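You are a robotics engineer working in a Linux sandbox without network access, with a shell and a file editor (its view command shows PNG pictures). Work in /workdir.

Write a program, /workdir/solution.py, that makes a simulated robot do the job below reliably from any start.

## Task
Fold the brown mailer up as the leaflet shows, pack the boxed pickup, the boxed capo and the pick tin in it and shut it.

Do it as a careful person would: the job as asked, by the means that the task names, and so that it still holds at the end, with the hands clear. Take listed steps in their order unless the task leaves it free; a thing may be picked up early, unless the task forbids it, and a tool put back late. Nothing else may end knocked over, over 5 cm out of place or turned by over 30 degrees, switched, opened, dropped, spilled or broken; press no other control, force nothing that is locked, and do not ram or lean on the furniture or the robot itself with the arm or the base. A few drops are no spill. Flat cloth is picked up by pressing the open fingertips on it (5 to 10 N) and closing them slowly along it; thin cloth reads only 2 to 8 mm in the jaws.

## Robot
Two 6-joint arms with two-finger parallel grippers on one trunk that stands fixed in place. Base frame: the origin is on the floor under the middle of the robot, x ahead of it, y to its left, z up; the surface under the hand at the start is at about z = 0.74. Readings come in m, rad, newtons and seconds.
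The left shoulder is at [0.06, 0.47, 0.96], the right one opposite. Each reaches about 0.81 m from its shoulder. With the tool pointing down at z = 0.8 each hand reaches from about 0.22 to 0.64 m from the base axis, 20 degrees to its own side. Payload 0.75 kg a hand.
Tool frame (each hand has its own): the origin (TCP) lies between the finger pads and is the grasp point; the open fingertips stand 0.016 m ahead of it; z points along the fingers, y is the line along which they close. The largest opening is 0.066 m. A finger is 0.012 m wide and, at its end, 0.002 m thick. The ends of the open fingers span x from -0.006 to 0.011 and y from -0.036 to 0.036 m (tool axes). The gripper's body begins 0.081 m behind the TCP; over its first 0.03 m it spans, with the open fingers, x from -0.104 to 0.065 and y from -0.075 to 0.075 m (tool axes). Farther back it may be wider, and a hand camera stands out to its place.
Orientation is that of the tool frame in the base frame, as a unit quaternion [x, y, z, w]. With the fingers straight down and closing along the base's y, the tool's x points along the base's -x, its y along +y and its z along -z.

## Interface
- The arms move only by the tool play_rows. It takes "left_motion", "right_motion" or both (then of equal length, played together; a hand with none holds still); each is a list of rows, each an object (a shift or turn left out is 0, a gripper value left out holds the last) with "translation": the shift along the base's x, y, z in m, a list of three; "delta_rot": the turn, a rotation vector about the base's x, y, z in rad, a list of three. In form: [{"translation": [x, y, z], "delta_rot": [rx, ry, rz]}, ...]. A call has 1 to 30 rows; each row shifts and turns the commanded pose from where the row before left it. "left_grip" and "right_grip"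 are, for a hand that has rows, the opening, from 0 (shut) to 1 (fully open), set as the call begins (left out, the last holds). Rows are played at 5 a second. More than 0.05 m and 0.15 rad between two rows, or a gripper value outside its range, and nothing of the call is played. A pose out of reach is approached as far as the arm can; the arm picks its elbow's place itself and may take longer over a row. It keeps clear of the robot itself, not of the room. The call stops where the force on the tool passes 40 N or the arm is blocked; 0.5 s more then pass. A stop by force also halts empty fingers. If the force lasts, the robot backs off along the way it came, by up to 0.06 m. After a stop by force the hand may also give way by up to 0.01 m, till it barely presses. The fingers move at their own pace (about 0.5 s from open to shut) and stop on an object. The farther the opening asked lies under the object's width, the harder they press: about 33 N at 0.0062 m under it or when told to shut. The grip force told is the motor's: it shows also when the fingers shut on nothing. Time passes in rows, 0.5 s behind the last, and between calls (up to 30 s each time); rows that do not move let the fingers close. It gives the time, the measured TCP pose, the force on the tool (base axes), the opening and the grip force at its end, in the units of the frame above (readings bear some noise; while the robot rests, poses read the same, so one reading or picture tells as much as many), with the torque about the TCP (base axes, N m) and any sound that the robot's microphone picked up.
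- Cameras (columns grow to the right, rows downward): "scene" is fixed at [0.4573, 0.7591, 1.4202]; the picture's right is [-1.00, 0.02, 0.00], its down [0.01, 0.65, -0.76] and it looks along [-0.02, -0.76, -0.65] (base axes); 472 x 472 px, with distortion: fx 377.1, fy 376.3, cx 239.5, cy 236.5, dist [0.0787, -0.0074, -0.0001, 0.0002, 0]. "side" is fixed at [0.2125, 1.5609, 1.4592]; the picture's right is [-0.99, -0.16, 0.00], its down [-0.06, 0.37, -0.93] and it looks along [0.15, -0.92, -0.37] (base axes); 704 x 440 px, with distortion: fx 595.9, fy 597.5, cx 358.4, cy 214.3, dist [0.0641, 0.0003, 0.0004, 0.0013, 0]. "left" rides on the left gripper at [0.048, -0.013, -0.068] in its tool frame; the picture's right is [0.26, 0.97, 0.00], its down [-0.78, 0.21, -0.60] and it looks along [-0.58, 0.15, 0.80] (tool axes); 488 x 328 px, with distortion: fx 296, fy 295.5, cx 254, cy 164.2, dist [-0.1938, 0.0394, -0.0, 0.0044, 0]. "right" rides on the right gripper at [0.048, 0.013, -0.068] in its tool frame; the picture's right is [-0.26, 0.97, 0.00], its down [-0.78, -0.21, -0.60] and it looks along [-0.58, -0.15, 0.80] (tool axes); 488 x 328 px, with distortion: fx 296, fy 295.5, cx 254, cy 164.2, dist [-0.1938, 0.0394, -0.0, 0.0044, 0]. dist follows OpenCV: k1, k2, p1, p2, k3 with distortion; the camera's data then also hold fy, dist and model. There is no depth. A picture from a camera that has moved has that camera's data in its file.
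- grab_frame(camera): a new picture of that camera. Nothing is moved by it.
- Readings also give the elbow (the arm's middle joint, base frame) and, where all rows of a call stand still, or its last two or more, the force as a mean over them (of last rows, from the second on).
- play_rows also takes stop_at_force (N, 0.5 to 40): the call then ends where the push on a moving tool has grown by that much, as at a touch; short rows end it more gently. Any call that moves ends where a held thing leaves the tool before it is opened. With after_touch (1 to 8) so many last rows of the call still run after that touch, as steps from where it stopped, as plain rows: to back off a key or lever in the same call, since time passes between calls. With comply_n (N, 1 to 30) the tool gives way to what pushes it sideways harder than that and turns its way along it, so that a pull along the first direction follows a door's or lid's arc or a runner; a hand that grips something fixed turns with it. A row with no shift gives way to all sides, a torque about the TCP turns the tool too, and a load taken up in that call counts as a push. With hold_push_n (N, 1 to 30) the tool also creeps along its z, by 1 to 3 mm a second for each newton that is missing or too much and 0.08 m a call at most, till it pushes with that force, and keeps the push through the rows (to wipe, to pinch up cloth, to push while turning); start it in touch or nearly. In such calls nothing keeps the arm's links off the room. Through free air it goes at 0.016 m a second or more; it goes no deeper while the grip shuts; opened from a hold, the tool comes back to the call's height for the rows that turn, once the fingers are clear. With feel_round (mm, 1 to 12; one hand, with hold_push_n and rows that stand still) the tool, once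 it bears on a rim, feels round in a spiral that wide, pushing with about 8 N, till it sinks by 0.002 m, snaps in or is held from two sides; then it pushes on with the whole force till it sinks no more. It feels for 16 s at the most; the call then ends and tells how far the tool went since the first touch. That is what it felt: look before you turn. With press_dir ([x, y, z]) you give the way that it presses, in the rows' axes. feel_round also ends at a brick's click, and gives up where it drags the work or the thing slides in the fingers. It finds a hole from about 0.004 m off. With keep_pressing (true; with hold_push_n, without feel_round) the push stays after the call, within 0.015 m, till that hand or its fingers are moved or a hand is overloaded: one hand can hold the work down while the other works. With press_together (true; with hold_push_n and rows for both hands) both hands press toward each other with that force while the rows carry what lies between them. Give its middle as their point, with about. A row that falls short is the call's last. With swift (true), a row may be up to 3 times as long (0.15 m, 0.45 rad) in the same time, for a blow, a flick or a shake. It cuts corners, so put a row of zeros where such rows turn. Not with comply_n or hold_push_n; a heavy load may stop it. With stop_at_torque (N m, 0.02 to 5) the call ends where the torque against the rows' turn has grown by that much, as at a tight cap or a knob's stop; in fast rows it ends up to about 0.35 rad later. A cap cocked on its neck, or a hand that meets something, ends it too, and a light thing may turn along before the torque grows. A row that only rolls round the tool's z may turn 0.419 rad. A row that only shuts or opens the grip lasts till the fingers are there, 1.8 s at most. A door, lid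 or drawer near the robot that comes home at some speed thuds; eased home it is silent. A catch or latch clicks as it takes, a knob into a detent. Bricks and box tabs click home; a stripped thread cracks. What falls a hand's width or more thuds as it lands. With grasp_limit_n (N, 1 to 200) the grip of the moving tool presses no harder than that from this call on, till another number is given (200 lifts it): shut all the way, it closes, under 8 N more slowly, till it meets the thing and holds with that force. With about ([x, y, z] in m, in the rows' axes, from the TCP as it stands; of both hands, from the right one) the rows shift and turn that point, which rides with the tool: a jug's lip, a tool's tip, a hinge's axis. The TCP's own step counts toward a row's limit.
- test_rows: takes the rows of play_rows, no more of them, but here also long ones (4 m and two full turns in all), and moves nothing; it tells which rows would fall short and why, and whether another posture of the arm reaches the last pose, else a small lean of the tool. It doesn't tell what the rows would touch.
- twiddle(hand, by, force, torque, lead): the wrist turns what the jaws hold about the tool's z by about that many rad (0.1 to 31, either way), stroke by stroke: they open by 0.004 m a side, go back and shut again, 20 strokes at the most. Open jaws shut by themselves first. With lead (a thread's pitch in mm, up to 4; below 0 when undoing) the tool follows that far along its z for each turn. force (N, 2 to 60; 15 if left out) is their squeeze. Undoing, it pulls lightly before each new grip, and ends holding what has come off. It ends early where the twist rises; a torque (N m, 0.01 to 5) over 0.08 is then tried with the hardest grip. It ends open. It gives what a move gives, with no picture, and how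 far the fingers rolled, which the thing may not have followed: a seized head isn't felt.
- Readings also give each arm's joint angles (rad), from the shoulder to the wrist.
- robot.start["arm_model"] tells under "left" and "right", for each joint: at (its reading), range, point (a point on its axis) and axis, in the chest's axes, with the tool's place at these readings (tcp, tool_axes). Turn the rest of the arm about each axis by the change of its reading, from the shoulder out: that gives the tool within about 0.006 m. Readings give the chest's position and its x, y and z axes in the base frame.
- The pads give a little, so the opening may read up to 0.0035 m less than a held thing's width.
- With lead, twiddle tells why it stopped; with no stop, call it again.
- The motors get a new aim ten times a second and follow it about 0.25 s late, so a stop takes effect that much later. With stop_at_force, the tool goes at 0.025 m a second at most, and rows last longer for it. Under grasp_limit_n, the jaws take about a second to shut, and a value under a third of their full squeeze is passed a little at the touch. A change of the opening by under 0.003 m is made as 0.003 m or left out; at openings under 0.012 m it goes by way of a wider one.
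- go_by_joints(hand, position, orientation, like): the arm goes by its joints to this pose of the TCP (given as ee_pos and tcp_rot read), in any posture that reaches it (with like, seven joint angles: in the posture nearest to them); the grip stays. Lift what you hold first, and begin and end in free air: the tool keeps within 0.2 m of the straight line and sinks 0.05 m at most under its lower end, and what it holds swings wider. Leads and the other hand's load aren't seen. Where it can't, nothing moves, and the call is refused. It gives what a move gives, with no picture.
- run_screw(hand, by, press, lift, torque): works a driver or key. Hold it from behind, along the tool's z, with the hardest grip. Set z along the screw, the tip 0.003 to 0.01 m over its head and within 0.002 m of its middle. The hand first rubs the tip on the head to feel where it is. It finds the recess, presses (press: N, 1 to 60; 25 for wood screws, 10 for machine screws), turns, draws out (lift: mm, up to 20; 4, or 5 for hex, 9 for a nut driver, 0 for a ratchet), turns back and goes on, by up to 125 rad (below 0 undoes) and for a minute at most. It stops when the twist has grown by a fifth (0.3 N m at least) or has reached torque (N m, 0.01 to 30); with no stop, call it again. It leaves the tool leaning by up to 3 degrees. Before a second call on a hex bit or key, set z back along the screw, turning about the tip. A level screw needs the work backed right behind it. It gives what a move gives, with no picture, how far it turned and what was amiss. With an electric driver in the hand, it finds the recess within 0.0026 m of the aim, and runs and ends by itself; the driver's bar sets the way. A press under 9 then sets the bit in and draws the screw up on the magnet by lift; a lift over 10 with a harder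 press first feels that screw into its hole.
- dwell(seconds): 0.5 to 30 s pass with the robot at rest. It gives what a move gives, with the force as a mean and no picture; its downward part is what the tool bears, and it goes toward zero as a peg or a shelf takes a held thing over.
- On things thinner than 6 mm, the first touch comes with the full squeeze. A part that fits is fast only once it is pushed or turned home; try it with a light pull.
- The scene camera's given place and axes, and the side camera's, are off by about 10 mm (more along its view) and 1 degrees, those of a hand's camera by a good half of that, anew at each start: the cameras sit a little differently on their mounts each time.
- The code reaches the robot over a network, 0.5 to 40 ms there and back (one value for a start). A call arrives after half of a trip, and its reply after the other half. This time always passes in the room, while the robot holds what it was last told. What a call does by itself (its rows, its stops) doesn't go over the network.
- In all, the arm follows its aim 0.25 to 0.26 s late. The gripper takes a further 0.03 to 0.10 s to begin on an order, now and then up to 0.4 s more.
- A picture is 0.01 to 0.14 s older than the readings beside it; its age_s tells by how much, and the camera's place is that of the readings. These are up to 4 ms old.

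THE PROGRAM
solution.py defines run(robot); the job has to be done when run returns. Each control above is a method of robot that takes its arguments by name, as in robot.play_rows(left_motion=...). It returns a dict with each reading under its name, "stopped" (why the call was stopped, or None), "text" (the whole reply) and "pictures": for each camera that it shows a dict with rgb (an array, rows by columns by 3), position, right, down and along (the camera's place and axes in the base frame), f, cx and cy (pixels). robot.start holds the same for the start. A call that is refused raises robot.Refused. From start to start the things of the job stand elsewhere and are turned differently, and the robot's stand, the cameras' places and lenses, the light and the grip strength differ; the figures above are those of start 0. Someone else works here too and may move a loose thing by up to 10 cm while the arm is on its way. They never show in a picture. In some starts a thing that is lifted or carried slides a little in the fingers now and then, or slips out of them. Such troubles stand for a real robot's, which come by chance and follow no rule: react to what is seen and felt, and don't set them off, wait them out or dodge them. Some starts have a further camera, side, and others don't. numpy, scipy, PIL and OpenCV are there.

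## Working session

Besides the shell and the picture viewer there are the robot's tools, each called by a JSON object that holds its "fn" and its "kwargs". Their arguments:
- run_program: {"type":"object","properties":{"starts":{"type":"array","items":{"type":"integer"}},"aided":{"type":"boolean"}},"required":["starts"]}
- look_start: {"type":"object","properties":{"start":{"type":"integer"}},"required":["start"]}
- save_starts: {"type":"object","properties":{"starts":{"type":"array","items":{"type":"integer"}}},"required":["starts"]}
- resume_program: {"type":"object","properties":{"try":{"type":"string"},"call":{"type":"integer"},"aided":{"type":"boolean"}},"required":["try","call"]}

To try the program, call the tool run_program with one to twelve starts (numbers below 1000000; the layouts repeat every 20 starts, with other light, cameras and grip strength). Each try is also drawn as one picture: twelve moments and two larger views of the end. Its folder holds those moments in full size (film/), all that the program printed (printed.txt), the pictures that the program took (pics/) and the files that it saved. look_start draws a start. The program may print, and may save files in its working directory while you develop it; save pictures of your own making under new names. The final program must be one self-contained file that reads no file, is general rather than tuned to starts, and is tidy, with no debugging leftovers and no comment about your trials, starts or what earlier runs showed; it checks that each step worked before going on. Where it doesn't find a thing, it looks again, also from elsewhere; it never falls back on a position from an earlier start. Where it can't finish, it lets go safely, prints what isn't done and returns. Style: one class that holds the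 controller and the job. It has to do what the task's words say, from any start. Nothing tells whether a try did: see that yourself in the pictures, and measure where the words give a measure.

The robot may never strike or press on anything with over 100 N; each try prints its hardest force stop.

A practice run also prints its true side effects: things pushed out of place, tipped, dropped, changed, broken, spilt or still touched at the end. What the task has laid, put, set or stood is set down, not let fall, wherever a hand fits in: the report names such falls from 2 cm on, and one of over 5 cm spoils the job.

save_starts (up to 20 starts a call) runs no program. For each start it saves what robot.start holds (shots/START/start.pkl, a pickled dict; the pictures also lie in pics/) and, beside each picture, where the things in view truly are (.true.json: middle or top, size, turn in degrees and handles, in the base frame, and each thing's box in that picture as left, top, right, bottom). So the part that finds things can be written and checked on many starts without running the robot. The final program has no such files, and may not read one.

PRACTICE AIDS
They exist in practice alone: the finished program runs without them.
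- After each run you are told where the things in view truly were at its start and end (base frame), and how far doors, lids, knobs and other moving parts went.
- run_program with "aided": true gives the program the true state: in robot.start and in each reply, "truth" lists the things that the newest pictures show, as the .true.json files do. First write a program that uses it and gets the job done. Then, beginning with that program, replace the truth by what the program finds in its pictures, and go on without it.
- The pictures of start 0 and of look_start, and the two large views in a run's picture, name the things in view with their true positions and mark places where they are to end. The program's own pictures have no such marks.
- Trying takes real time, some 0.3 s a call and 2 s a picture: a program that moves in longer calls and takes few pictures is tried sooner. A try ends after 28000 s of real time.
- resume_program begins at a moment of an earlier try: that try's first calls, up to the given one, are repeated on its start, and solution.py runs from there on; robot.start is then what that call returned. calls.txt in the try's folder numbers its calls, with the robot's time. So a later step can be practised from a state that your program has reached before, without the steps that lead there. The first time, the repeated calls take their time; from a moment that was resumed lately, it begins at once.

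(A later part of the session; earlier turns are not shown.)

```bash
cd /workdir && cat src/d_job.py src/b_arm.py
```

```text
    # ---- the job

    def lies_at(self, spot, within=(10, 10, 3.5)):
        return (abs(spot_of(self.box) - spot) < within).all()

    def expect(self, hand, panel, least):
        """Look whether a panel stands at the angle that it should have reached."""
        self.unsure.add(panel)
        self.look(hand)
        if self.folds[panel] < least:
            raise Trouble(f'the {panel} panel stands at {self.folds[panel]:.0f} degrees')

    def hold_ear(self, grip):
        """Take the mailer by its left back ear; if it has tipped back, set its floor down."""
        if 'left' not in self.pinching:
            self.pinch('left', self.on_panel('left back ear', grip))
            if self.folds['floor'] > 3:
                self.turn('left', 'left back ear', 'floor', 0)

    def bring(self, hand, spot):
        """Carry the mailer to a spot with the hand that pinches it, and look with the other."""
        for _ in range(3):
            if not self.lies_at(spot, (5, 5, 2)):
                self.park(OTHER[hand])
                self.carry(hand, spot)
            self.look(OTHER[hand])
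            if self.lies_at(spot, (7, 7, 2.5)):
                return
        if not self.lies_at(spot, (14, 14, 5)):
            raise Trouble('the mailer does not come along')

    def bring_by_ear(self, grip, spot):
        if not self.lies_at(spot):
            self.hold_ear(grip)
            self.bring('left', spot)

    def bring_by_wall(self, spot):
        if 'right' not in self.pinching:
            self.hold_wall('right')
        self.bring('right', spot)

    def lay_out(self, spot, within):
        """Bring the blank to where both hands reach its flaps."""
        for _ in range(6):
            if self.lies_at(spot, within):
                return
            if self.folds['left back ear'] > 60:
                self.hold_ear(LOW_EAR_GRIP)
                self.bring('left', spot)
                self.let_go('left', 30)
            else:
                self.drag(spot)
            self.park('right')
            self.look('left')
        if not self.lies_at(spot, (18, 18, 6)):
            raise Trouble('the blank does not slide')

    def survey(self):
        self.calibrate(4)
        self.lay_out(FLAT_SPOT, (11, 11, 4))
        self.park('right')
        self.calibrate(7)

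    def fold_up(self, hand, panel, holder, *how):
        """Fold a flap up from the table, while the other hand holds the blank down."""
        self.lay_out(HOOK_SPOT if 'top' in panel else FLAT_SPOT, (15, 15, 5))
        self.park(hand)
        self.hold(OTHER[hand], self.box @ holder, 18)
        self.look(hand)
        if np.linalg.norm((self.box @ holder - self.goal[OTHER[hand]])[:2, 3]) > 14:
            raise Trouble('the blank has moved')
        self.fold_flat(hand, panel, *how)
        self.expect(hand, panel, 78)
        self.let_go(OTHER[hand])

    def left_back_ear(self):
        self.fold_up('left', 'left back ear', hand_pose((75, 92, CARD), 0, 30, 0), (0, 92), 58.5, 90, 153, 24, 15)

    def right_back_ear(self):
        self.fold_up('right', 'right back ear', hand_pose((-45, 92, CARD), 270, 18, 240), (0, 92), 58.5, -90, 155, 33, 15)

    def left_hook(self):
        self.fold_up('left', 'left top', hand_pose((60, 0, CARD), 0, 30, 0), (0, 0), 74, 90, 170, 20, 5)

    def right_hook(self):
        self.fold_up('right', 'right top', hand_pose((-40, 0, CARD), 270, 20, 150), (0, 0), 74, -90, 170, 25, 5)

    def front_wall(self):
        """Lift the blank by its ear for a finger to go under the front wall; then hold the floor down and fold."""
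        finger, first = self.finger_at('front', (40, 0), -90), np.clip(self.folds['front'], 0, 45)
        self.park('right')
        self.hold_ear(LOW_EAR_GRIP)
        if spot_of(self.box)[2] < TURNING_SPOT[2] - 10:
            self.carry('left', INLAND_SPOT)
            self.pitch(7, -131)
            self.carry('left', TURNING_SPOT)
            self.carry('left', FRONT_SPOT)
            self.pitch(-7, -131)
            self.peek('turned', 'left')  #DEV
        self.bring('left', FRONT_SPOT)
        self.pitch(-6.5, 210)
        under = finger(first + 6, 55, 45, OPEN)
        self.travel('right', under @ shift(0, 0, -45), grip=OPEN)
        self.move('right', under, step=5)
        self.peek('under', 'right')  #DEV
        self.pitch(3.5, 210)
        self.let_go('left', 30)
        self.hold('left', self.box @ hand_pose((40, 28, CARD + 3), 180, 40, 100), 20)
        self.peek('held', 'right')  #DEV
        self.unsure.add('front')
        self.box = self.box @ shift(0, 3, 0)
        self.move('right', finger(first + 18, 69.1, 42) @ shift(0, 0, 17), grip=36, least=4)
        self.push_over('right', finger, 69.1, 162, 42, 42, 15, first + 20)
        self.folds.update({'front': 80, 'left front ear': -12, 'right front ear': -12})
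        self.expect('right', 'front', 68)
        self.let_go('left')

    def raise_back(self, top):
        """Fold the half raised back wall further by its pinched ear; bearing down on it keeps the mailer in place."""
        self.move('left', push=-10 * UP, least=2)
        self.turn('left', 'left back ear', 'back', top, step=4)
        self.peek('back up', 'left')  #DEV

    def back_wall(self):
        """Crease the back wall. At first the right fingertips stand before the front wall, or the mailer would slide along."""
        self.park('right')
        self.hold_ear(MIDDLE_EAR_GRIP)
        self.bring('left', BACK_SPOT)
        stop = self.box @ hand_pose((-65, -67, 7), -90, 42, -50)
        self.travel('right', stop @ shift(0, 0, -35), grip=0)
        self.move('right', stop, step=8)
        self.move('left', push=-3 * UP)
        self.turn('left', 'left back ear', 'back', 56, step=4)
        self.peek('half', 'left', 'right')  #DEV
        self.let_go('right', back=80)
        self.park('right')
        self.raise_back(86)
        self.expect('right', 'back', 70)
        self.move('left', push=(0, 0, 0), least=2)
        self.turn('left', 'left back ear', 'back', 46)

    def right_front_ear(self):
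        self.park('right')
        self.hold_ear(MIDDLE_EAR_GRIP)
        self.bring('left', RIGHT_EAR_SPOT)
        self.swing('right', 'right front ear', grip_at(139, -106, 80, 1), 152, 8, {'front': 84})

    def crease_outer(self, hand, slant):
        if self.folds[hand + ' outer'] < 22:
            self.raise_outer(hand, slant)
            self.expect(hand, hand + ' outer', 22)

    def right_side(self):
        """Roll the right wall over both ears. The lid leans back a little at first, or its wing would bar the inner wall."""
        self.bring_by_ear(MIDDLE_EAR_GRIP, RIGHT_WALL_SPOT)
        if 'left' in self.pinching:
            self.let_go('left', 30)
            self.unsure |= {'floor', 'back'}
            self.look('right')
        self.hold_ear(HIGH_EAR_GRIP)
        self.raise_back(86)
        self.expect('right', 'back', 74)
        self.turn('left', 'left back ear', 'back', 85)
        self.crease_outer('right', 45)
        self.raise_back(91)
        self.roll('right', 35)
        self.folds['back'] = 90
        self.unsure.discard('back')
        self.let_go('left', 30, 80)

    def left_front_ear(self):
        self.bring_by_wall(LEFT_EAR_SPOT)
        self.swing('left', 'left front ear', grip_at(-139, -106, 98, 1), 152, 8, {'front': 86})

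    def left_side(self):
        self.bring_by_wall(LEFT_WALL_SPOT)
        self.crease_outer('left', 35)
        self.roll('left', 27)
        self.folds.update({panel: 90 for panel in PANELS if 'front' in panel or 'back' in panel})
        for hand in HANDS:
            self.let_go(hand, 30, 70)
        self.park('left')
        self.look('right')

    def pack(self, name):
        if not self.lies_at(PACK_SPOT):
            self.bring_by_wall(PACK_SPOT)
            self.let_go('right', 30, 70)
        self.park('left')
        item, size = self.find_good(name)
        if (abs(spot_of(inverse(self.box) @ item)[:2]) < (85, 35)).all():
            return
        self.pick(name, item, size)
        self.place(name, size)
        if not self.lies_packed(name):
            raise Trouble(f'the {name} is not in its place')

    def tuck_flap(self):
        self.look('right')
        if not self.lies_at(SHUT_SPOT):
            self.bring_by_wall(SHUT_SPOT)
            self.let_go('right', 30, 60)
        self.steady('right')
        self.swing('left', 'tuck', TUCK_GRIP, 112, 5, rest=58)

    def steady(self, hand):
        """Hold the mailer by its front wall, and look with the other hand."""
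        if hand not in self.pinching:
            self.park(OTHER[hand])
            self.hold_front(hand, *{'left': (-5, 18), 'right': (25, 28)}[hand])
            self.move(hand, push=-5 * UP, least=2)
            self.look(OTHER[hand], steady=True)

    def wing(self, hand):
        self.steady(OTHER[hand])
        self.fold_wing(hand)
        self.let_go(OTHER[hand], 30, 32)

    def lid(self):
        """Shut the lid. One that has been bent back again is limp, so its flap needs a narrower squeeze."""
        self.park('right')
        self.unsure.add('lid')
        self.look('left', steady=True)
        limp = 20 < self.folds['lid'] < 66
        if limp:
            self.folds['tuck'] = 56
            self.reopen('left')
            self.look('left')
        if self.folds['lid'] < 66:
            self.tuck_in('left', 40 if limp else 46)
        else:
            self.travel('left', self.over_lid(self.lid_points(65, 90)[1], 12, 1, OPEN), height=150, grip=OPEN)
        home = self.press_lid('left')
        self.see_lid('left')
        if not home or self.folds['lid'] < 75:
            raise Trouble('the lid does not stay down')

    def steps(self):
        return {
            'finding the blank': self.survey,
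            'folding the left back ear': self.left_back_ear,
            'folding the right back ear': self.right_back_ear,
            'creasing the left side wall': self.left_hook,
            'creasing the right side wall': self.right_hook,
            'folding the front wall': self.front_wall,
            'creasing the back wall': self.back_wall,
            'folding the right front ear': self.right_front_ear,
            'rolling the right side wall': self.right_side,
            'folding the left front ear': self.left_front_ear,
            'rolling the left side wall': self.left_side,
            **{f'packing the {name}': functools.partial(self.pack, name) for name in GOODS},
            'folding the tuck flap': self.tuck_flap,
            'folding the left wing': functools.partial(self.wing, 'left'),
            'folding the right wing': functools.partial(self.wing, 'right'),
            'shutting the lid': self.lid}

    def clear_hands(self):
        """Put back what the right hand carries, let go of the mailer and take both hands out of the way."""
        self.wait(1.5)
        if self.picked and abs(self.width('right') - self.picked[1]) < 6:
            self.travel('right', shift(40 * UP) @ self.picked[0], height=115)
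            self.set_down(self.picked[0])
        self.picked = None
        for hand in sorted(HANDS, key=lambda hand: hand in self.pinching or self.push[hand].any()):
            if self.goal[hand][2, 3] < TABLE + 260:
                self.let_go(hand, min(self.width(hand) + 24, OPEN), 60)
            self.park(hand)
        if self.folds['right inner'] < 45 and ('back' in self.unsure or self.folds['back'] > 4):
            self.unsure |= {'floor', 'back'}

    def succeeds(self, what, step):
        """Do a step; after a failure, see how things lie and try it again."""
        for attempt in range(TRIES):
            try:
                if attempt:
                    self.clear_hands()
                    if step != self.survey:
                        self.look('left')
                step()
                return True
            except (Trouble, self.robot.Refused) as trouble:
                print(f'Trouble in {what}: {trouble}.')
                self.troubled(trouble)  #DEV
        return False

    def run(self):
        for hand in HANDS:
            self.go_home(hand)
        left = self.steps()
        for what, step in self.steps().items():
            if not self.succeeds(what, step):
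                break
            del left[what]
        self.succeeds('taking the hands away', self.clear_hands)
        print('Not done: ' + ', '.join(left) + '.' if left else 'The mailer is folded, packed and shut.')


def run(robot):
    MailerPacker(robot).run()


class MailerPacker:
    """The controller of both arms, and the job."""

    def __init__(self, robot):
        self.robot = robot
        self.reading = robot.start
        self.shoulder, self.links, self.limits = {}, {}, {}
        for hand in HANDS:
            self.read_arm_model(hand, robot.start['arm_model'][hand])
        self.mount = {hand: inverse(self.read_pose(hand)) @ camera_of(robot.start['pictures'][hand]) for hand in HANDS}
        self.errors = {hand: np.zeros(12) for hand in HANDS}
        self.push = {hand: np.zeros(3) for hand in HANDS}
        self.sent, self.goal, self.aim, self.lag = {}, {}, {}, {}
        self.pinching, self.adrift, self.unsure = set(), set(), set()
        self.clicks, self.picked, self.packed = 0, None, False
        self.blind = {hand: 1.0 * (brightness_of(robot.start['pictures'][hand]['rgb']) < 0.42) for hand in HANDS}
        self.table_tint = np.zeros(2)
        self.random = np.random.default_rng(0)
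        self.seen, self.box = None, on_table(*FLAT_SPOT)
        self.folds = dict.fromkeys(PANELS, 0.0)

    # ---- kinematics

    def read_arm_model(self, hand, model):
        chest = np.array(self.reading['chest position']) * 1000
        points = np.array(model['point']) * 1000 + chest
        tcp = np.array(model['tcp']) * 1000 + chest
        self.shoulder[hand] = points[1]
        self.links[hand] = np.linalg.norm([points[3] - points[1], points[5] - points[3], tcp - points[5]], axis=1)
        tool = Rotation.from_matrix(np.transpose(model['tool_axes'])).as_matrix()
        zero = self.joints(hand, pose_of(tool, tcp) @ TCP_TO_TIP) - np.delete(model['at'], 2)
        self.limits[hand] = np.delete(model['range'], 2, axis=0) + (zero * [0, 1, 1, 0, 0, 0])[:, None]

    def joints(self, hand, pose):
        """The joint angles for poses of the fingertips; the elbow's is negative out of reach."""
        upper, fore, tool = self.links[hand]
        wrist = (pose @ inverse(TCP_TO_TIP))[..., :3, 3] - tool * pose[..., :3, 2] - self.shoulder[hand]
        far = np.linalg.norm(wrist, axis=-1)
        bend = np.arccos(np.clip((far ** 2 - upper ** 2 - fore ** 2) / (2 * upper * fore), -1, 1))
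        waist = np.arctan2(wrist[..., 1], wrist[..., 0])
        dip = -np.arcsin(wrist[..., 2] / far) - np.arctan2(fore * np.sin(bend), upper + fore * np.cos(bend))
        forearm = spin(UP, np.degrees(waist)) @ spin(Y, np.degrees(dip + bend))
        m = np.swapaxes(forearm[..., :3, :3], -1, -2) @ pose[..., :3, :3] @ WRIST_TO_TOOL.T
        return np.stack([waist, dip, bend - np.maximum(0, far - upper - fore) / 100,
                         np.arctan2(m[..., 1, 0], -m[..., 2, 0]), np.arccos(np.clip(m[..., 0, 0], -1, 1)),
                         np.arctan2(m[..., 0, 1], m[..., 0, 2])], -1)

    def chain(self, hand, joints):
        """The pose of the fingertips, and each joint's axis and place."""
        rot, place, axes, places = np.eye(3), self.shoulder[hand], [], []
        upper, fore, tool = self.links[hand]
        for axis, angle, length in zip((UP, Y, Y, X, Y, X), joints, (0, upper, fore, 0, 0, tool)):
            axes.append(rot @ axis)
            places.append(place)
            rot = rot @ cv2.Rodrigues(axis * angle)[0]
            place = place + length * rot[:, 0]
        return pose_of(rot @ WRIST_TO_TOOL, place) @ TCP_TO_TIP, np.array(axes), np.array(places)

    def slack(self, hand, poses):
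        """How much room (about in rad) a run of poses leaves to the arm's limits and to its platform."""
        q = self.joints(hand, poses)
        q[..., 5] = np.unwrap(q[..., 5], axis=-1)
        low, high = self.limits[hand].T
        corners = apply(poses, GRIPPER_CORNERS)
        platform = np.maximum(corners[..., 0] - PLATFORM_EDGE, corners[..., 2] - PLATFORM_TOP).min(-1)
        return np.min([high[1] - q[..., 1], (q[..., 2] - 0.25) / 2, high[2] - q[..., 2], 2.4 - abs(q[..., 3]),
                       high[4] - q[..., 4], q[..., 4] - 0.1, high[5] - abs(q[..., 5]), (platform - 12) / 200],
                      axis=(0, -1))

    # ---- readings

    def read_pose(self, hand):
        rot = Rotation.from_quat(self.reading[hand + '_tcp_rot']).as_matrix()
        return pose_of(rot, np.array(self.reading[hand + '_ee_pos']) * 1000) @ TCP_TO_TIP

    def read_joints(self, hand):
        return self.joints(hand, self.read_pose(hand))

    def tip(self, hand):
        """Where the fingertips truly are."""
        return self.chain(hand, self.read_joints(hand) + self.errors[hand][:6])[0]

    def shortfall(self, hand):
        return (self.goal[hand] - self.tip(hand))[:3, 3]

    def width(self, hand):
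        return self.reading[hand + '_gripper_width'] * 1000

    def call(self, control, **arguments):
        reply = getattr(self.robot, control)(**arguments)
        if 'left_ee_pos' in reply:
            self.reading = reply
        self.clicks += reply['text'].count('click')
        return reply

    def wait(self, seconds):
        self.call('dwell', seconds=seconds)

    # ---- motion

    def give(self, hand, joints):
        """Each joint's sag, the band in which its friction holds it, and its lever on the fingertips."""
        pose, axes, places = self.chain(hand, joints)
        weight = np.cross(axes, pose[:3, 3] - 116 * pose[:3, 2] - places)[:, 2]
        band = JOINT_FRICTION + SHOULDER_FRICTION * abs(weight) * np.eye(6)[1]
        return weight * JOINT_SAG, band, np.cross(axes, pose[:3, 3] - places)

    def resume(self, hand, sent=None):
        """Take up control of a hand from where it stands; after a stop, the robot has aimed it to stay there."""
        joints = self.read_joints(hand)
        sag, band, _ = self.give(hand, joints)
        sent = self.chain(hand, joints + sag)[0] if sent is None else sent
        self.sent[hand], self.goal[hand], self.aim[hand] = sent, self.tip(hand), joints
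        self.push[hand] = np.zeros(3)
        self.lag[hand] = np.clip((self.joints(hand, sent) - joints - sag) / band, -1, 1)

    def order(self, hand, pose, push):
        """The pose to send, so that the soft arm comes to a pose and pushes there with a force."""
        joints = self.joints(hand, pose) - self.errors[hand][:6]
        sag, band, levers = self.give(hand, joints)
        aim = joints + levers @ push / JOINT_STIFFNESS
        self.lag[hand] = np.clip(self.lag[hand] + (aim - self.aim[hand]) / 0.0012, -1, 1)
        self.goal[hand], self.aim[hand], self.push[hand] = pose, aim, push
        return self.chain(hand, aim + sag + band * self.lag[hand])[0]

    def rows_to(self, hand, pose, count):
        a, b = self.sent[hand] @ inverse(TCP_TO_TIP), pose @ inverse(TCP_TO_TIP)
        self.sent[hand] = pose
        return [{'translation': ((b - a)[:3, 3] / count / 1000).tolist(),
                 'delta_rot': (turn_between(a, b) / count).tolist()}] * count

    def steps_between(self, a, b, step, turn):
        return int(np.ceil(max(np.linalg.norm((b - a)[:3, 3]) / step,
                               np.degrees(np.linalg.norm(turn_between(a, b))) / turn, 1e-6)))

    def move_hands(self, ways, step=25, turn=6, push=None, grip=None, squeeze=None, least=1):
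        """Lead one hand or both through poses, of which each has as many; a push grows along the first leg."""
        plan = [{hand: (self.goal[hand], self.push[hand]) for hand in ways}]
        for leg in zip(*ways.values()):
            begin = plan[-1]
            count = max(least, *(self.steps_between(begin[hand][0], pose, step, turn) for hand, pose in zip(ways, leg)))
            for part in np.arange(1, count + 1) / count:
                plan.append({})
                for hand, pose in zip(ways, leg):
                    start, force = begin[hand]
                    pose = blend(start, pose, part)
                    if self.slack(hand, pose[None]) < BEYOND_REACH:
                        raise Trouble(f'the {hand} hand cannot reach {pose[:3, 3].round()}')
                    plan[-1][hand] = pose, force if push is None else force + part * (np.asarray(push, float) - force)
        jaws = {} if grip is None else {'grasp_limit_n': squeeze or 200, **{hand + '_grip': grip / OPEN for hand in ways}}
        self.play(plan[1:], jaws)

    def play(self, plan, jaws, tries=4):
        """Play a list of poses and pushes. Card that only brushes past the jaws does not end it."""
        rows, places = {hand: [] for hand in plan[0]}, []
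        for place, targets in enumerate(plan):
            orders = {hand: self.order(hand, *target) for hand, target in targets.items()}
            split = max(self.steps_between(self.sent[hand], pose, 46, 8.4) for hand, pose in orders.items())
            places += [place] * split
            for hand, pose in orders.items():
                rows[hand] += self.rows_to(hand, pose, split)
        for first in range(0, len(places), 30):
            motions = {hand + '_motion': rows[hand][first:first + 30] for hand in rows}
            stopped = self.call('play_rows', **motions, **jaws)['stopped']
            if stopped:
                pressing = {hand: (self.goal[hand], self.push[hand]) for hand in HANDS if hand not in rows and self.push[hand].any()}
                for hand in HANDS:
                    self.resume(hand)
                    self.adrift.add(hand)
                row = re.search(r'row (\d+).*left the tool', stopped)
                if not row or not tries or self.pinching & set(rows):
                    raise Trouble(f'the arm was stopped: {stopped}')
                for hand, (pose, push) in pressing.items():
                    self.move(hand, pose, push=push, least=2)
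                return self.play(plan[places[min(first + int(row[1]), len(places)) - 1]:], jaws, tries - 1)

    def move(self, hand, *way, **how):
        self.move_hands({hand: way or [self.goal[hand]]}, **how)

    def anchor(self, hand, pose, **how):
        """Send a pose outright, so that it is known exactly what the robot aims at."""
        tcp = pose @ inverse(TCP_TO_TIP)
        self.call('go_by_joints', hand=hand, position=(tcp[:3, 3] / 1000).tolist(),
                  orientation=Rotation.from_matrix(tcp[:3, :3]).as_quat().tolist(), **how)
        self.resume(hand, pose)
        self.adrift.discard(hand)

    def go_home(self, hand):
        self.anchor(hand, hand_pose((330, -300 * SIDE[hand], 950), 180))

    def raised(self, hand, pose, height):
        """A pose over the given one that the arm can take, leaning more toward its shoulder if it must."""
        high = shift(UP * max(0, TABLE + height - pose[2, 3])) @ pose
        axis = np.cross(UP, self.shoulder[hand] - high[:3, 3])
        tries = np.array([spin(axis, angle, high[:3, 3]) @ high for angle in (0, 5, -5, 10, -10, 15, 20, 30, 40)])
        return tries[np.argmax(np.minimum(self.slack(hand, tries[:, None]), 0.06))]

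    def route(self, hand, a, b, end):
        """Poses from here to an end by way of two others, turning the wrist the way that its joints allow."""
        qa, qb = self.joints(hand, a), self.joints(hand, b)
        count = max(int(abs(qb - qa).max() / 0.12) + 1, self.steps_between(a, b, 40, 90))
        across = [self.raised(hand, pose_of(self.chain(hand, qa + part * (qb - qa))[0][:3, :3], blend(a, b, part)[:3, 3]), 0)
                  for part in np.arange(1, count + 1) / count]
        return np.array([blend(self.goal[hand], a, part) for part in (0, 0.3, 0.6, 1)] + across
                        + [blend(b, end, part) for part in (0.4, 0.7, 1)])

    def arm_points(self, hand, pose, width):
        """Points spread over a gripper at a pose, and over its forearm."""
        _, _, places = self.chain(hand, self.joints(hand, pose))
        forearm = np.linspace(places[2], places[4], 20)[:, None] + 28 * np.vstack([np.eye(3), -np.eye(3)])
        return np.vstack([apply(pose, gripper_points(width)), forearm.reshape(-1, 3)])

    def card_points(self, **folds):
        poses = panel_poses({**self.folds, **folds})
        return np.vstack([apply(self.box @ poses[name], points) for name, points in PANEL_POINTS.items()])

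    def obstacles(self, hand):
        """The standing panels of the mailer, and the other arm."""
        card, other = self.card_points(), OTHER[hand]
        return cKDTree(np.vstack([card[card[:, 2] > TABLE + 12], self.arm_points(other, self.goal[other], self.width(other))]))

    def crowding(self, hand, poses, obstacles, width):
        """How much nearer to things and to the arm's limits a route comes than its two ends make necessary."""
        points = apply(poses, gripper_points(width))
        room = np.minimum(obstacles.query(points, distance_upper_bound=CLEARANCE)[0].min(1), CLEARANCE)
        room = np.minimum(room, points[:, :len(GRIPPER_BODY), 2].min(1) - TABLE)
        gone = np.cumsum(np.r_[0, np.linalg.norm(np.diff(points[:, 0], axis=0), axis=1)]) / 4
        short = 0
        for have, enough in ((room, CLEARANCE), (self.slack(hand, poses[:, None]) * 250, 12)):
            need = np.minimum(np.minimum(have[0] + gone, have[-1] + gone[-1] - gone), enough)
            short += (np.maximum(need - have - 2, 0) ** 2).sum()
        return short

    def travel(self, hand, pose, height=110, grip=None):
        """Go up, across and down to a pose, by a way round the mailer and the other hand."""
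        corners = self.raised(hand, self.goal[hand], height), self.raised(hand, pose, height)
        obstacles, width = self.obstacles(hand), max(self.width(hand), grip or 0)
        random, detour, least = np.random.default_rng(0), np.zeros((2, 6)), np.inf
        trial = detour
        for _ in range(160):
            trial[:, 2] = np.maximum(trial[:, 2], 0)
            poses = self.route(hand, *(pose_of(Rotation.from_rotvec(by[3:] / 200).as_matrix() @ corner[:3, :3], corner[:3, 3] + by[:3])
                                       for corner, by in zip(corners, trial)), pose)
            crowding = self.crowding(hand, poses, obstacles, width)
            if crowding + (trial ** 2).sum() / 2000 < least:
                least, detour, way = crowding + (trial ** 2).sum() / 2000, trial, poses
                if crowding < 4:
                    break
            trial = detour + random.normal(0, random.choice((12, 30)), (2, 6)) * (random.random((2, 6)) < 0.5)
        self.move(hand, *way[1:-3], step=40, turn=7.5, push=(0, 0, 0))
        if hand in self.adrift and not self.pinching and not self.push[OTHER[hand]].any() and self.slack(hand, self.sent[hand][None]) > 0.05:
            self.anchor(hand, self.sent[hand], like=list(self.reading[hand + '_joint angles']))
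        self.move(hand, pose, step=30, grip=grip)

    def park(self, hand):
        y = max(330, self.box[1, 3] + 270) if hand == 'left' else -280
        self.travel(hand, hand_pose((350, y, 930), 180), height=150)
```

```bash
cd /workdir && cat src/a_head.py src/a2_sight.py
```

```text
"""Fold a roll-end mailer from its flat blank, pack three goods in it and shut it.

Lengths are in mm and angles in degrees, but joint angles in rad. A pose is a 4 x 4 matrix; a hand's
pose has the tool's axes and its origin between the fingertips. The mailer's frame lies on the table
under the middle of its floor, with y toward the lid.
"""
import contextlib
import functools
import itertools
import re

import cv2
import numpy as np
from scipy.ndimage import map_coordinates
from scipy.optimize import least_squares
from scipy.spatial import cKDTree
from scipy.spatial.transform import Rotation

X, Y, UP = np.eye(3)
HANDS = ('left', 'right')
SIDE = {'left': -1, 'right': 1}
OTHER = {'left': 'right', 'right': 'left'}
TABLE = 740.0
OPEN = 66.0
EDGE_TILT = 7
PACK_SLANT = 19
SHUT_SLANT = 12
BOARD = 9.0
SPRING_BACK = 0.57
TRIES = 6

# Where the mailer has to lie for the hands to reach each part of it: x, y and turn.
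FLAT_SPOT = 277, 210, -106
HOOK_SPOT = 293, 228, -93
INLAND_SPOT = 322, 226, -97
TURNING_SPOT = 345, 205, -52
FRONT_SPOT = 366, 146, -8
BACK_SPOT = 390, 126, -7
RIGHT_EAR_SPOT = 322, 180, -76
RIGHT_WALL_SPOT = 406, 150, -52
LEFT_EAR_SPOT = 440, 110, -60
LEFT_WALL_SPOT = 430, 114, -105
PACK_SPOT = 354, 86, -12
SHUT_SPOT = 388, 128, -92
DRAG_POINTS = [(x, y, 3) for y, half in ((-25, 210), (30, 210), (95, 130), (190, 120)) for x in np.linspace(-half, half, 7)]

# The goods: size, tint (the logarithms of red and of blue over green, and their spread) and place along the mailer.
GOODS = {'boxed pickup': ((100, 45, 22), ((-0.12, 0.34), 0.24), 3),
         'boxed capo': ((85, 36, 18), ((-0.46, -0.15), 0.2), 56),
         'pick tin': ((60, 42, 16), ((0.1, -0.78), 0.3), -53)}
GOODS_AREAS = (390, -200), (500, -130), (310, -260), (330, -70), (460, -280), (360, 80), (390, -200)


class Trouble(Exception):
    """A step did not work."""


def unit(v):
    v = np.asarray(v, float)
    return v / np.linalg.norm(v, axis=-1, keepdims=True)


def cos_sin(angle):
    return np.cos(np.radians(angle)), np.sin(np.radians(angle))


def pose_of(rot=np.eye(3), origin=(0, 0, 0)):
    shape = np.broadcast_shapes(np.shape(rot)[:-2], np.shape(origin)[:-1])
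    pose = np.zeros(shape + (4, 4))
    pose[..., :3, :3], pose[..., :3, 3], pose[..., 3, 3] = rot, origin, 1
    return pose


def shift(*by):
    return pose_of(origin=np.asarray(by[0] if len(by) == 1 else by, float))


def spin(axis, angle, about=(0, 0, 0)):
    """The turn by an angle about a line."""
    c, s = cos_sin(np.asarray(angle)[..., None, None])
    cross = np.cross(np.eye(3), unit(axis))
    rot = np.eye(3) + s * cross + (1 - c) * cross @ cross
    return pose_of(rot, np.asarray(about, float) - rot @ np.asarray(about, float))


def apply(pose, points):
    return np.asarray(points, float) @ np.swapaxes(pose[..., :3, :3], -1, -2) + (
        pose[..., None, :3, 3] if pose.ndim > 2 else pose[:3, 3])


def inverse(pose):
    return np.linalg.inv(pose)


def turn_between(a, b):
    return Rotation.from_matrix(b[:3, :3] @ a[:3, :3].T).as_rotvec()


def blend(a, b, part):
    rot = Rotation.from_rotvec(turn_between(a, b) * part).as_matrix() @ a[:3, :3]
    return pose_of(rot, a[:3, 3] + part * (b[:3, 3] - a[:3, 3]))


def on_table(x, y, yaw):
    return shift(np.stack([x, y, np.full(np.shape(x), TABLE)], -1)) @ spin(UP, yaw)


def spot_of(pose):
    return np.array([pose[0, 3], pose[1, 3], np.degrees(np.arctan2(pose[1, 0], pose[0, 0]))])


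def hand_pose(tip, camera, lean=0, toward=0):
    """Fingers down with the camera's side at one bearing, then leant toward another."""
    x = np.array([*cos_sin(camera), 0])
    upright = pose_of(np.c_[x, np.cross(-UP, x), -UP])
    return shift(tip) @ spin([*cos_sin(toward + 90), 0], lean) @ upright


# The blank: for each panel its parent, a point of its crease, the way it points and its outline.
def oblong(x0, x1, y0, y1):
    return [(x0, y0), (x1, y0), (x1, y1), (x0, y1)]


def cut_out():
    ear = [(100, 64.3), (153.5, 64.3), (158.5, 69), (158.5, 113), (133, 126), (100, 128.3)]
    wing = [(92.8, 133), (102, 134.5), (112, 138.7), (122, 145.5), (132, 155.5), (143, 169), (153, 183.5),
            (153, 222.3), (92.8, 243.5)]
    tuck = [(88, 250.2), (87.6, 292), (85.3, 301), (80, 308), (71, 312.3)]
    panels = {
        'floor': (None, (0, 61.6), (0, -1), oblong(-103.2, 103.2, -61.6, 61.6)),
        'front': ('floor', (0, -61.6), (0, -1), oblong(-100, 100, -130.7, -61.6)),
        'back': ('floor', (0, 61.6), (0, 1), oblong(-100, 100, 61.6, 130.5)),
        'lid': ('back', (0, 130.5), (0, 1), oblong(-92.8, 92.8, 130.5, 250.2)),
        'tuck': ('lid', (0, 250.2), (0, 1), tuck + [(-x, y) for x, y in tuck[::-1]])}
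    for name, side in SIDE.items():
        for part, parent, crease, outline in (
                ('front ear', 'front', 100, np.multiply(ear, (1, -1))), ('back ear', 'back', 100, ear),
                ('wing', 'lid', 92.8, wing), ('outer', 'floor', 103.2, oblong(103.2, 172.6, -63, 63)),
                ('top', name + ' outer', 172.6, oblong(172.6, 179.1, -58.6, 58.6)),
                ('inner', name + ' top', 179.1, [(179.1, -58.5), (247.3, -56.2), (247.3, 56.2), (179.1, 58.5)])):
            panels[f'{name} {part}'] = parent, (side * crease, 0), (side, 0), np.multiply(outline, (side, 1))
    return panels


def grid(low, high, step):
    axes = [np.linspace(a, b, int(np.ceil((b - a) / c)) + 1) for a, b, c in np.broadcast(low, high, step)]
    return np.stack(np.meshgrid(*axes), -1).reshape(-1, len(axes))


def fill(outline):
    """Points spread over a panel."""
    outline = np.array(outline, np.float32)
    inside = [p for p in grid(outline.min(0), outline.max(0), 9) if cv2.pointPolygonTest(outline, p, True) > -2]
    return np.c_[inside, np.full(len(inside), CARD / 2)]


def branch(name):
    """The numbers of a panel and of all that hang on it."""
    return [list(PANELS).index(name)] + [number for child in PANELS if PANELS[child][0] == name for number in branch(child)]


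BLOCK = grid((-0.5, -0.5, 0), (0.5, 0.5, 1), (0.25, 0.25, 1))
CARD = 3.0
PANELS = cut_out()
BRANCHES = {name: branch(name) for name in PANELS}
PANEL_POINTS = {name: fill(panel[3]) for name, panel in PANELS.items()}


def crease(name, angle):
    """What folding a panel by an angle does to it, in the axes of the flat blank."""
    _, point, way, _ = PANELS[name]
    return spin(np.cross([*way, 0], UP), angle, [*point, CARD / 2])


def panel_poses(folds):
    poses = {None: np.eye(4)}
    for name, (parent, *_) in PANELS.items():
        poses[name] = poses[parent] @ crease(name, folds[name]) if folds.get(name) else poses[parent]
    return poses


@functools.lru_cache(64)
def stacked_poses(angles):
    poses = panel_poses(dict(zip(PANELS, angles)))
    return np.array([poses[name] for name in PANELS])


def grip_at(x, y, bearing, camera):
    """A pinch on the flat blank: the fingers point along a bearing, the camera to their left (1) or right (-1)."""
    along = np.array([*cos_sin(bearing), 0])
    side = camera * np.cross(UP, along)
    return pose_of(np.c_[side, np.cross(along, side), along], (x, y, CARD / 2))


LOW_EAR_GRIP, MIDDLE_EAR_GRIP, HIGH_EAR_GRIP = grip_at(-132, 96, -8, -1), grip_at(-134, 84, -60, 1), grip_at(-134, 96, -65, 1)
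TUCK_GRIP = grip_at(-68, 288, -20, 1)

# The arms: waist, shoulder, elbow, forearm roll, wrist pitch and wrist roll.
TCP_TO_TIP = shift(2.5, 0, 16)
WRIST_TO_TOOL = np.array([[0, 0, 1.0], [0, 1, 0], [-1, 0, 0]])
JOINT_STIFFNESS = np.array([75, 265, 227, 14, 37, 14.0]) * 1000
JOINT_SAG = np.array([0, 0.042, 0.021, 0.07, 0.055, 0]) / 1000
JOINT_FRICTION = np.array([0.0028, 0, 0.0073, 0.0027, 0.0034, 0.003])
SHOULDER_FRICTION = 0.03 / 1000
BEYOND_REACH = -0.1
PLATFORM_EDGE, PLATFORM_TOP = 180, 833
GRIPPER_BLOCKS = np.array([((-27, -76, -118), (23, 76, -91)), ((35, -34, -108), (60, 34, -84)),
                           ((-118, -30, -153), (-27, 30, -106)), ((-35, -35, -246), (30, 35, -118))], float)
GRIPPER_CORNERS = np.array([(x, y, z) for block in GRIPPER_BLOCKS
                            for x in block[:, 0] for y in block[:, 1] for z in block[:, 2]])

GRIPPER_BODY = np.vstack([grid(*block, 18) for block in GRIPPER_BLOCKS])
CLEARANCE = 24
ARM_ERRORS = np.r_[np.radians([1, 1, 1, 2, 2, 1.5]), 8, 8, 8, np.radians([1, 1, 1])]
CAMERA_SHAKE = np.r_[0.7, 0.7, 0.7, np.radians([0.2, 0.2, 0.2])]
EDGE_NOISE = 1.5
GREATEST_FOLDS = {'floor': 55, 'outer': 50, 'back': 94, 'lid': 94}
SPOT_SPREAD = np.array([8, 8, 3.0])
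SEARCH_SPAN = np.array([132, 168, 49])
BARE_TABLE = (195, -110), (640, 540)
FREE_SPACE = np.array([(1, 0, 530), (1, 0.7, 770)])


def gripper_points(width):
    fingers = [(x * (6 + back / 3), side * (width / 2 + outer * back * 0.3), -back)
               for back in range(0, 73, 12) for x in (-1, 1) for side in (-1, 1) for outer in (0, 1)]
    return np.vstack([GRIPPER_BODY, fingers])


# Pictures.
def nudge(by):
    """A small shift (mm) and turn (rad)."""
    return pose_of(cv2.Rodrigues(np.array(by[3:6], float))[0], by[:3])


def camera_of(picture):
    rot = Rotation.from_matrix(np.c_[picture['right'], picture['down'], picture['along']]).as_matrix()
    return pose_of(rot, np.array(picture['position']) * 1000)


def project(picture, points):
    """The pixels of points that are given in the camera's axes."""
    x, y = np.moveaxis(points[..., :2] / np.maximum(points[..., 2:], 1), -1, 0)
    k1, k2, p1, p2, k3 = picture['dist']
    r = np.minimum(x * x + y * y, 2)
    grow = 1 + r * (k1 + r * (k2 + r * k3))
    return np.stack([picture['f'] * (x * grow + 2 * p1 * x * y + p2 * (r + 2 * x * x)) + picture['cx'],
                     picture['fy'] * (y * grow + p1 * (r + 2 * y * y) + 2 * p2 * x * y) + picture['cy']], -1)


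def sample(layer, pixels):
    """A map's values at pixels; NaN off the picture."""
    return map_coordinates(layer, [pixels[..., 1], pixels[..., 0]], order=1, cval=np.nan)


def in_frame(picture, pixels, margin=6):
    return ((pixels > margin) & (pixels < np.subtract(picture['rgb'].shape[1::-1], margin))).all(-1)


def disc(size):
    return cv2.getStructuringElement(cv2.MORPH_ELLIPSE, (size, size))


def warmth_of(rgb):
    """How much redder than blue each pixel is, which tells card from table; NaN on the black grippers."""
    red, green, blue = np.moveaxis(cv2.GaussianBlur(rgb.astype(np.float32), (0, 0), 0.8), -1, 0)
    total = red + green + blue
    light = np.percentile(total, 75)
    black = ((total < 0.42 * light) & (red - blue < 0.1 * total + 4)).astype(np.uint8)
    black = cv2.dilate(cv2.morphologyEx(black, cv2.MORPH_OPEN, np.ones((5, 5))), np.ones((5, 5)))
    return np.where(black, np.nan, (red - blue) / (total + 12))


def brightness_of(rgb):
    grey = cv2.GaussianBlur(rgb.astype(np.float32), (0, 0), 0.8).sum(-1)
    return np.minimum(grey / np.percentile(grey, 75), 1)


def tint_of(rgb):
    """Each pixel's colour apart from its brightness, with light print taken out."""
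    logs = np.log(cv2.morphologyEx(cv2.GaussianBlur(rgb.astype(np.float32), (0, 0), 0.6), cv2.MORPH_OPEN, disc(9)) + 4)
    return logs[..., ::2] - logs[..., 1:2]


def hulls_of(mask):
    """The convex outlines of a mask's patches, alone and together with their neighbours."""
    for gap in (5, 25):
        count, groups = cv2.connectedComponents(cv2.dilate(mask, disc(gap)))
        for group in range(1, count):
            pixels = cv2.findNonZero(np.uint8(groups == group) * mask)
            hull = cv2.convexHull(pixels)
            if 400 < cv2.contourArea(hull) < len(pixels) * 7:
                yield hull


def sides_of(outline):
    """The corners of a convex outline, its sides and their outward normals."""
    corners = cv2.convexHull(np.array(outline, np.float32))[:, 0].astype(float)
    sides = np.roll(corners, -1, 0) - corners
    return corners, sides, unit(sides[:, ::-1] * (1, -1))


def rim_points():
    """Points along the sides of all panels: their panel's number, their place and their outward direction."""
    found = [(number, (*(corner + part * side), CARD / 2), (*normal, 0))
             for number, sides in enumerate(PANEL_SIDES) for corner, side, normal in zip(*sides)
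             for count in [int(np.hypot(*side) / 5)] for part in (np.arange(count) + 0.5) / max(count, 1)]
    return [np.array(column) for column in zip(*found)]


PANEL_SIDES = [sides_of(panel[3]) for panel in PANELS.values()]
RIM_PANEL, RIM_POINT, RIM_OUTWARD = rim_points()


def on_card(poses, rays, within=np.inf):
    """Which rays from the origin meet one of the panels at these poses, within a part of their length."""
    met = np.zeros(rays.shape[:-1], bool)
    for pose, (corners, _, normals) in zip(poses, PANEL_SIDES):
        eye, ways = -pose[:3, 3] @ pose[:3, :3], rays @ pose[:3, :3]
        far = (CARD / 2 - eye[2]) / (ways[..., 2:] + 1e-12)
        inside = (eye + far * ways)[..., :2] @ normals.T < (corners * normals).sum(1) + 1
        met |= inside.all(-1) & (far[..., 0] > 0) & (far[..., 0] < within)
    return met


def placed(poses, panels, points):
    return np.einsum('nij,nj->ni', poses[panels, :3, :3], points) + poses[panels, :3, 3]


def skyline(poses):
    """The points at which panels at these poses stand out against what is behind them, seen from the origin.

    Gives each one's panel, its place on that panel, and the directions along the edge and away from it.
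    """
    rot, rays = poses[RIM_PANEL, :3, :3], placed(poses, RIM_PANEL, RIM_POINT)
    outward = np.einsum('nij,nj->ni', rot, RIM_OUTWARD)
    along = np.cross(outward, rot[:, :, 2])
    out = unit(np.cross(along, rays))
    out *= np.sign((out * outward).sum(1))[:, None]
    points = RIM_POINT + np.sign((out * rot[:, :, 2]).sum(1))[:, None] * UP * CARD / 2
    rays = unit(placed(poses, RIM_PANEL, points))
    keep = (abs((along * rays).sum(1)) < 0.97) & ~on_card(poses, rays + np.multiply.outer((0.007, 0.02), out)).any(0)
    return RIM_PANEL[keep], points[keep], along[keep], out[keep]


def finger_edges():
    """The same for the open fingers as their camera sees them; they count as one more panel."""
    found = []
    for side in (-1, 1):
        for start, way, length, out in (((-3.5, 32.8, 0), (-0.349, 0.095, -1), 34, (-1, -1, 0)),
                                        ((6.25, 34.95, 0), (0.209, 0.419, -1), 34, (1, 0, 1)),
                                        ((-3.5, 32.8, 0), (1, 0, 0), 9.5, (0, -1, 1))):
            found += [np.array([np.add(start, np.multiply(way, step)), way, out]) * (1, side, 1)
                      for step in np.arange(1.5, length - 1, 0.7)]
    return np.full(len(found), len(PANELS)), *np.swapaxes(found, 0, 1)


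def unhidden(rays, blockers):
    depth = blockers @ unit(rays).T
    return ~(((blockers ** 2).sum(1)[:, None] - depth ** 2 < 100) & (depth > 30) & (depth < np.linalg.norm(rays, axis=1))).any(0)


def find_edges(warmth, pixels, normals, reach):
    """How far along each normal the card ends (NaN where it does not), and whether the place can be seen at all."""
    steps = np.arange(-reach - 4, reach + 5)
    lines = sample(warmth, pixels[:, None] + steps[:, None] * normals[:, None])
    drop = np.nan_to_num(lines[:, :-6] + lines[:, 1:-5] + 2 * lines[:, 2:-4] - 2 * lines[:, 4:-2] - lines[:, 5:-1] - lines[:, 6:]) / 4
    before, peak, after = drop[:, :-2], drop[:, 1:-1], drop[:, 2:]
    scores = np.minimum(peak, 0.1) * (peak >= np.maximum(before, after)) * (peak > 0.045) / (1 + (steps[4:-4] / reach) ** 2)
    best = np.arange(len(lines)), scores.argmax(1)
    fine = (before - after)[best] / np.minimum(2 * (before + after - 2 * peak)[best], -1e-9)
    return np.where(scores[best] > 0, steps[4:-4][best[1]] + fine, np.nan), ~np.isnan(lines[:, reach:reach + 9]).any(1)


def mostly(agreed, least):
    return len(agreed) >= least and agreed.mean() > 0.7
```

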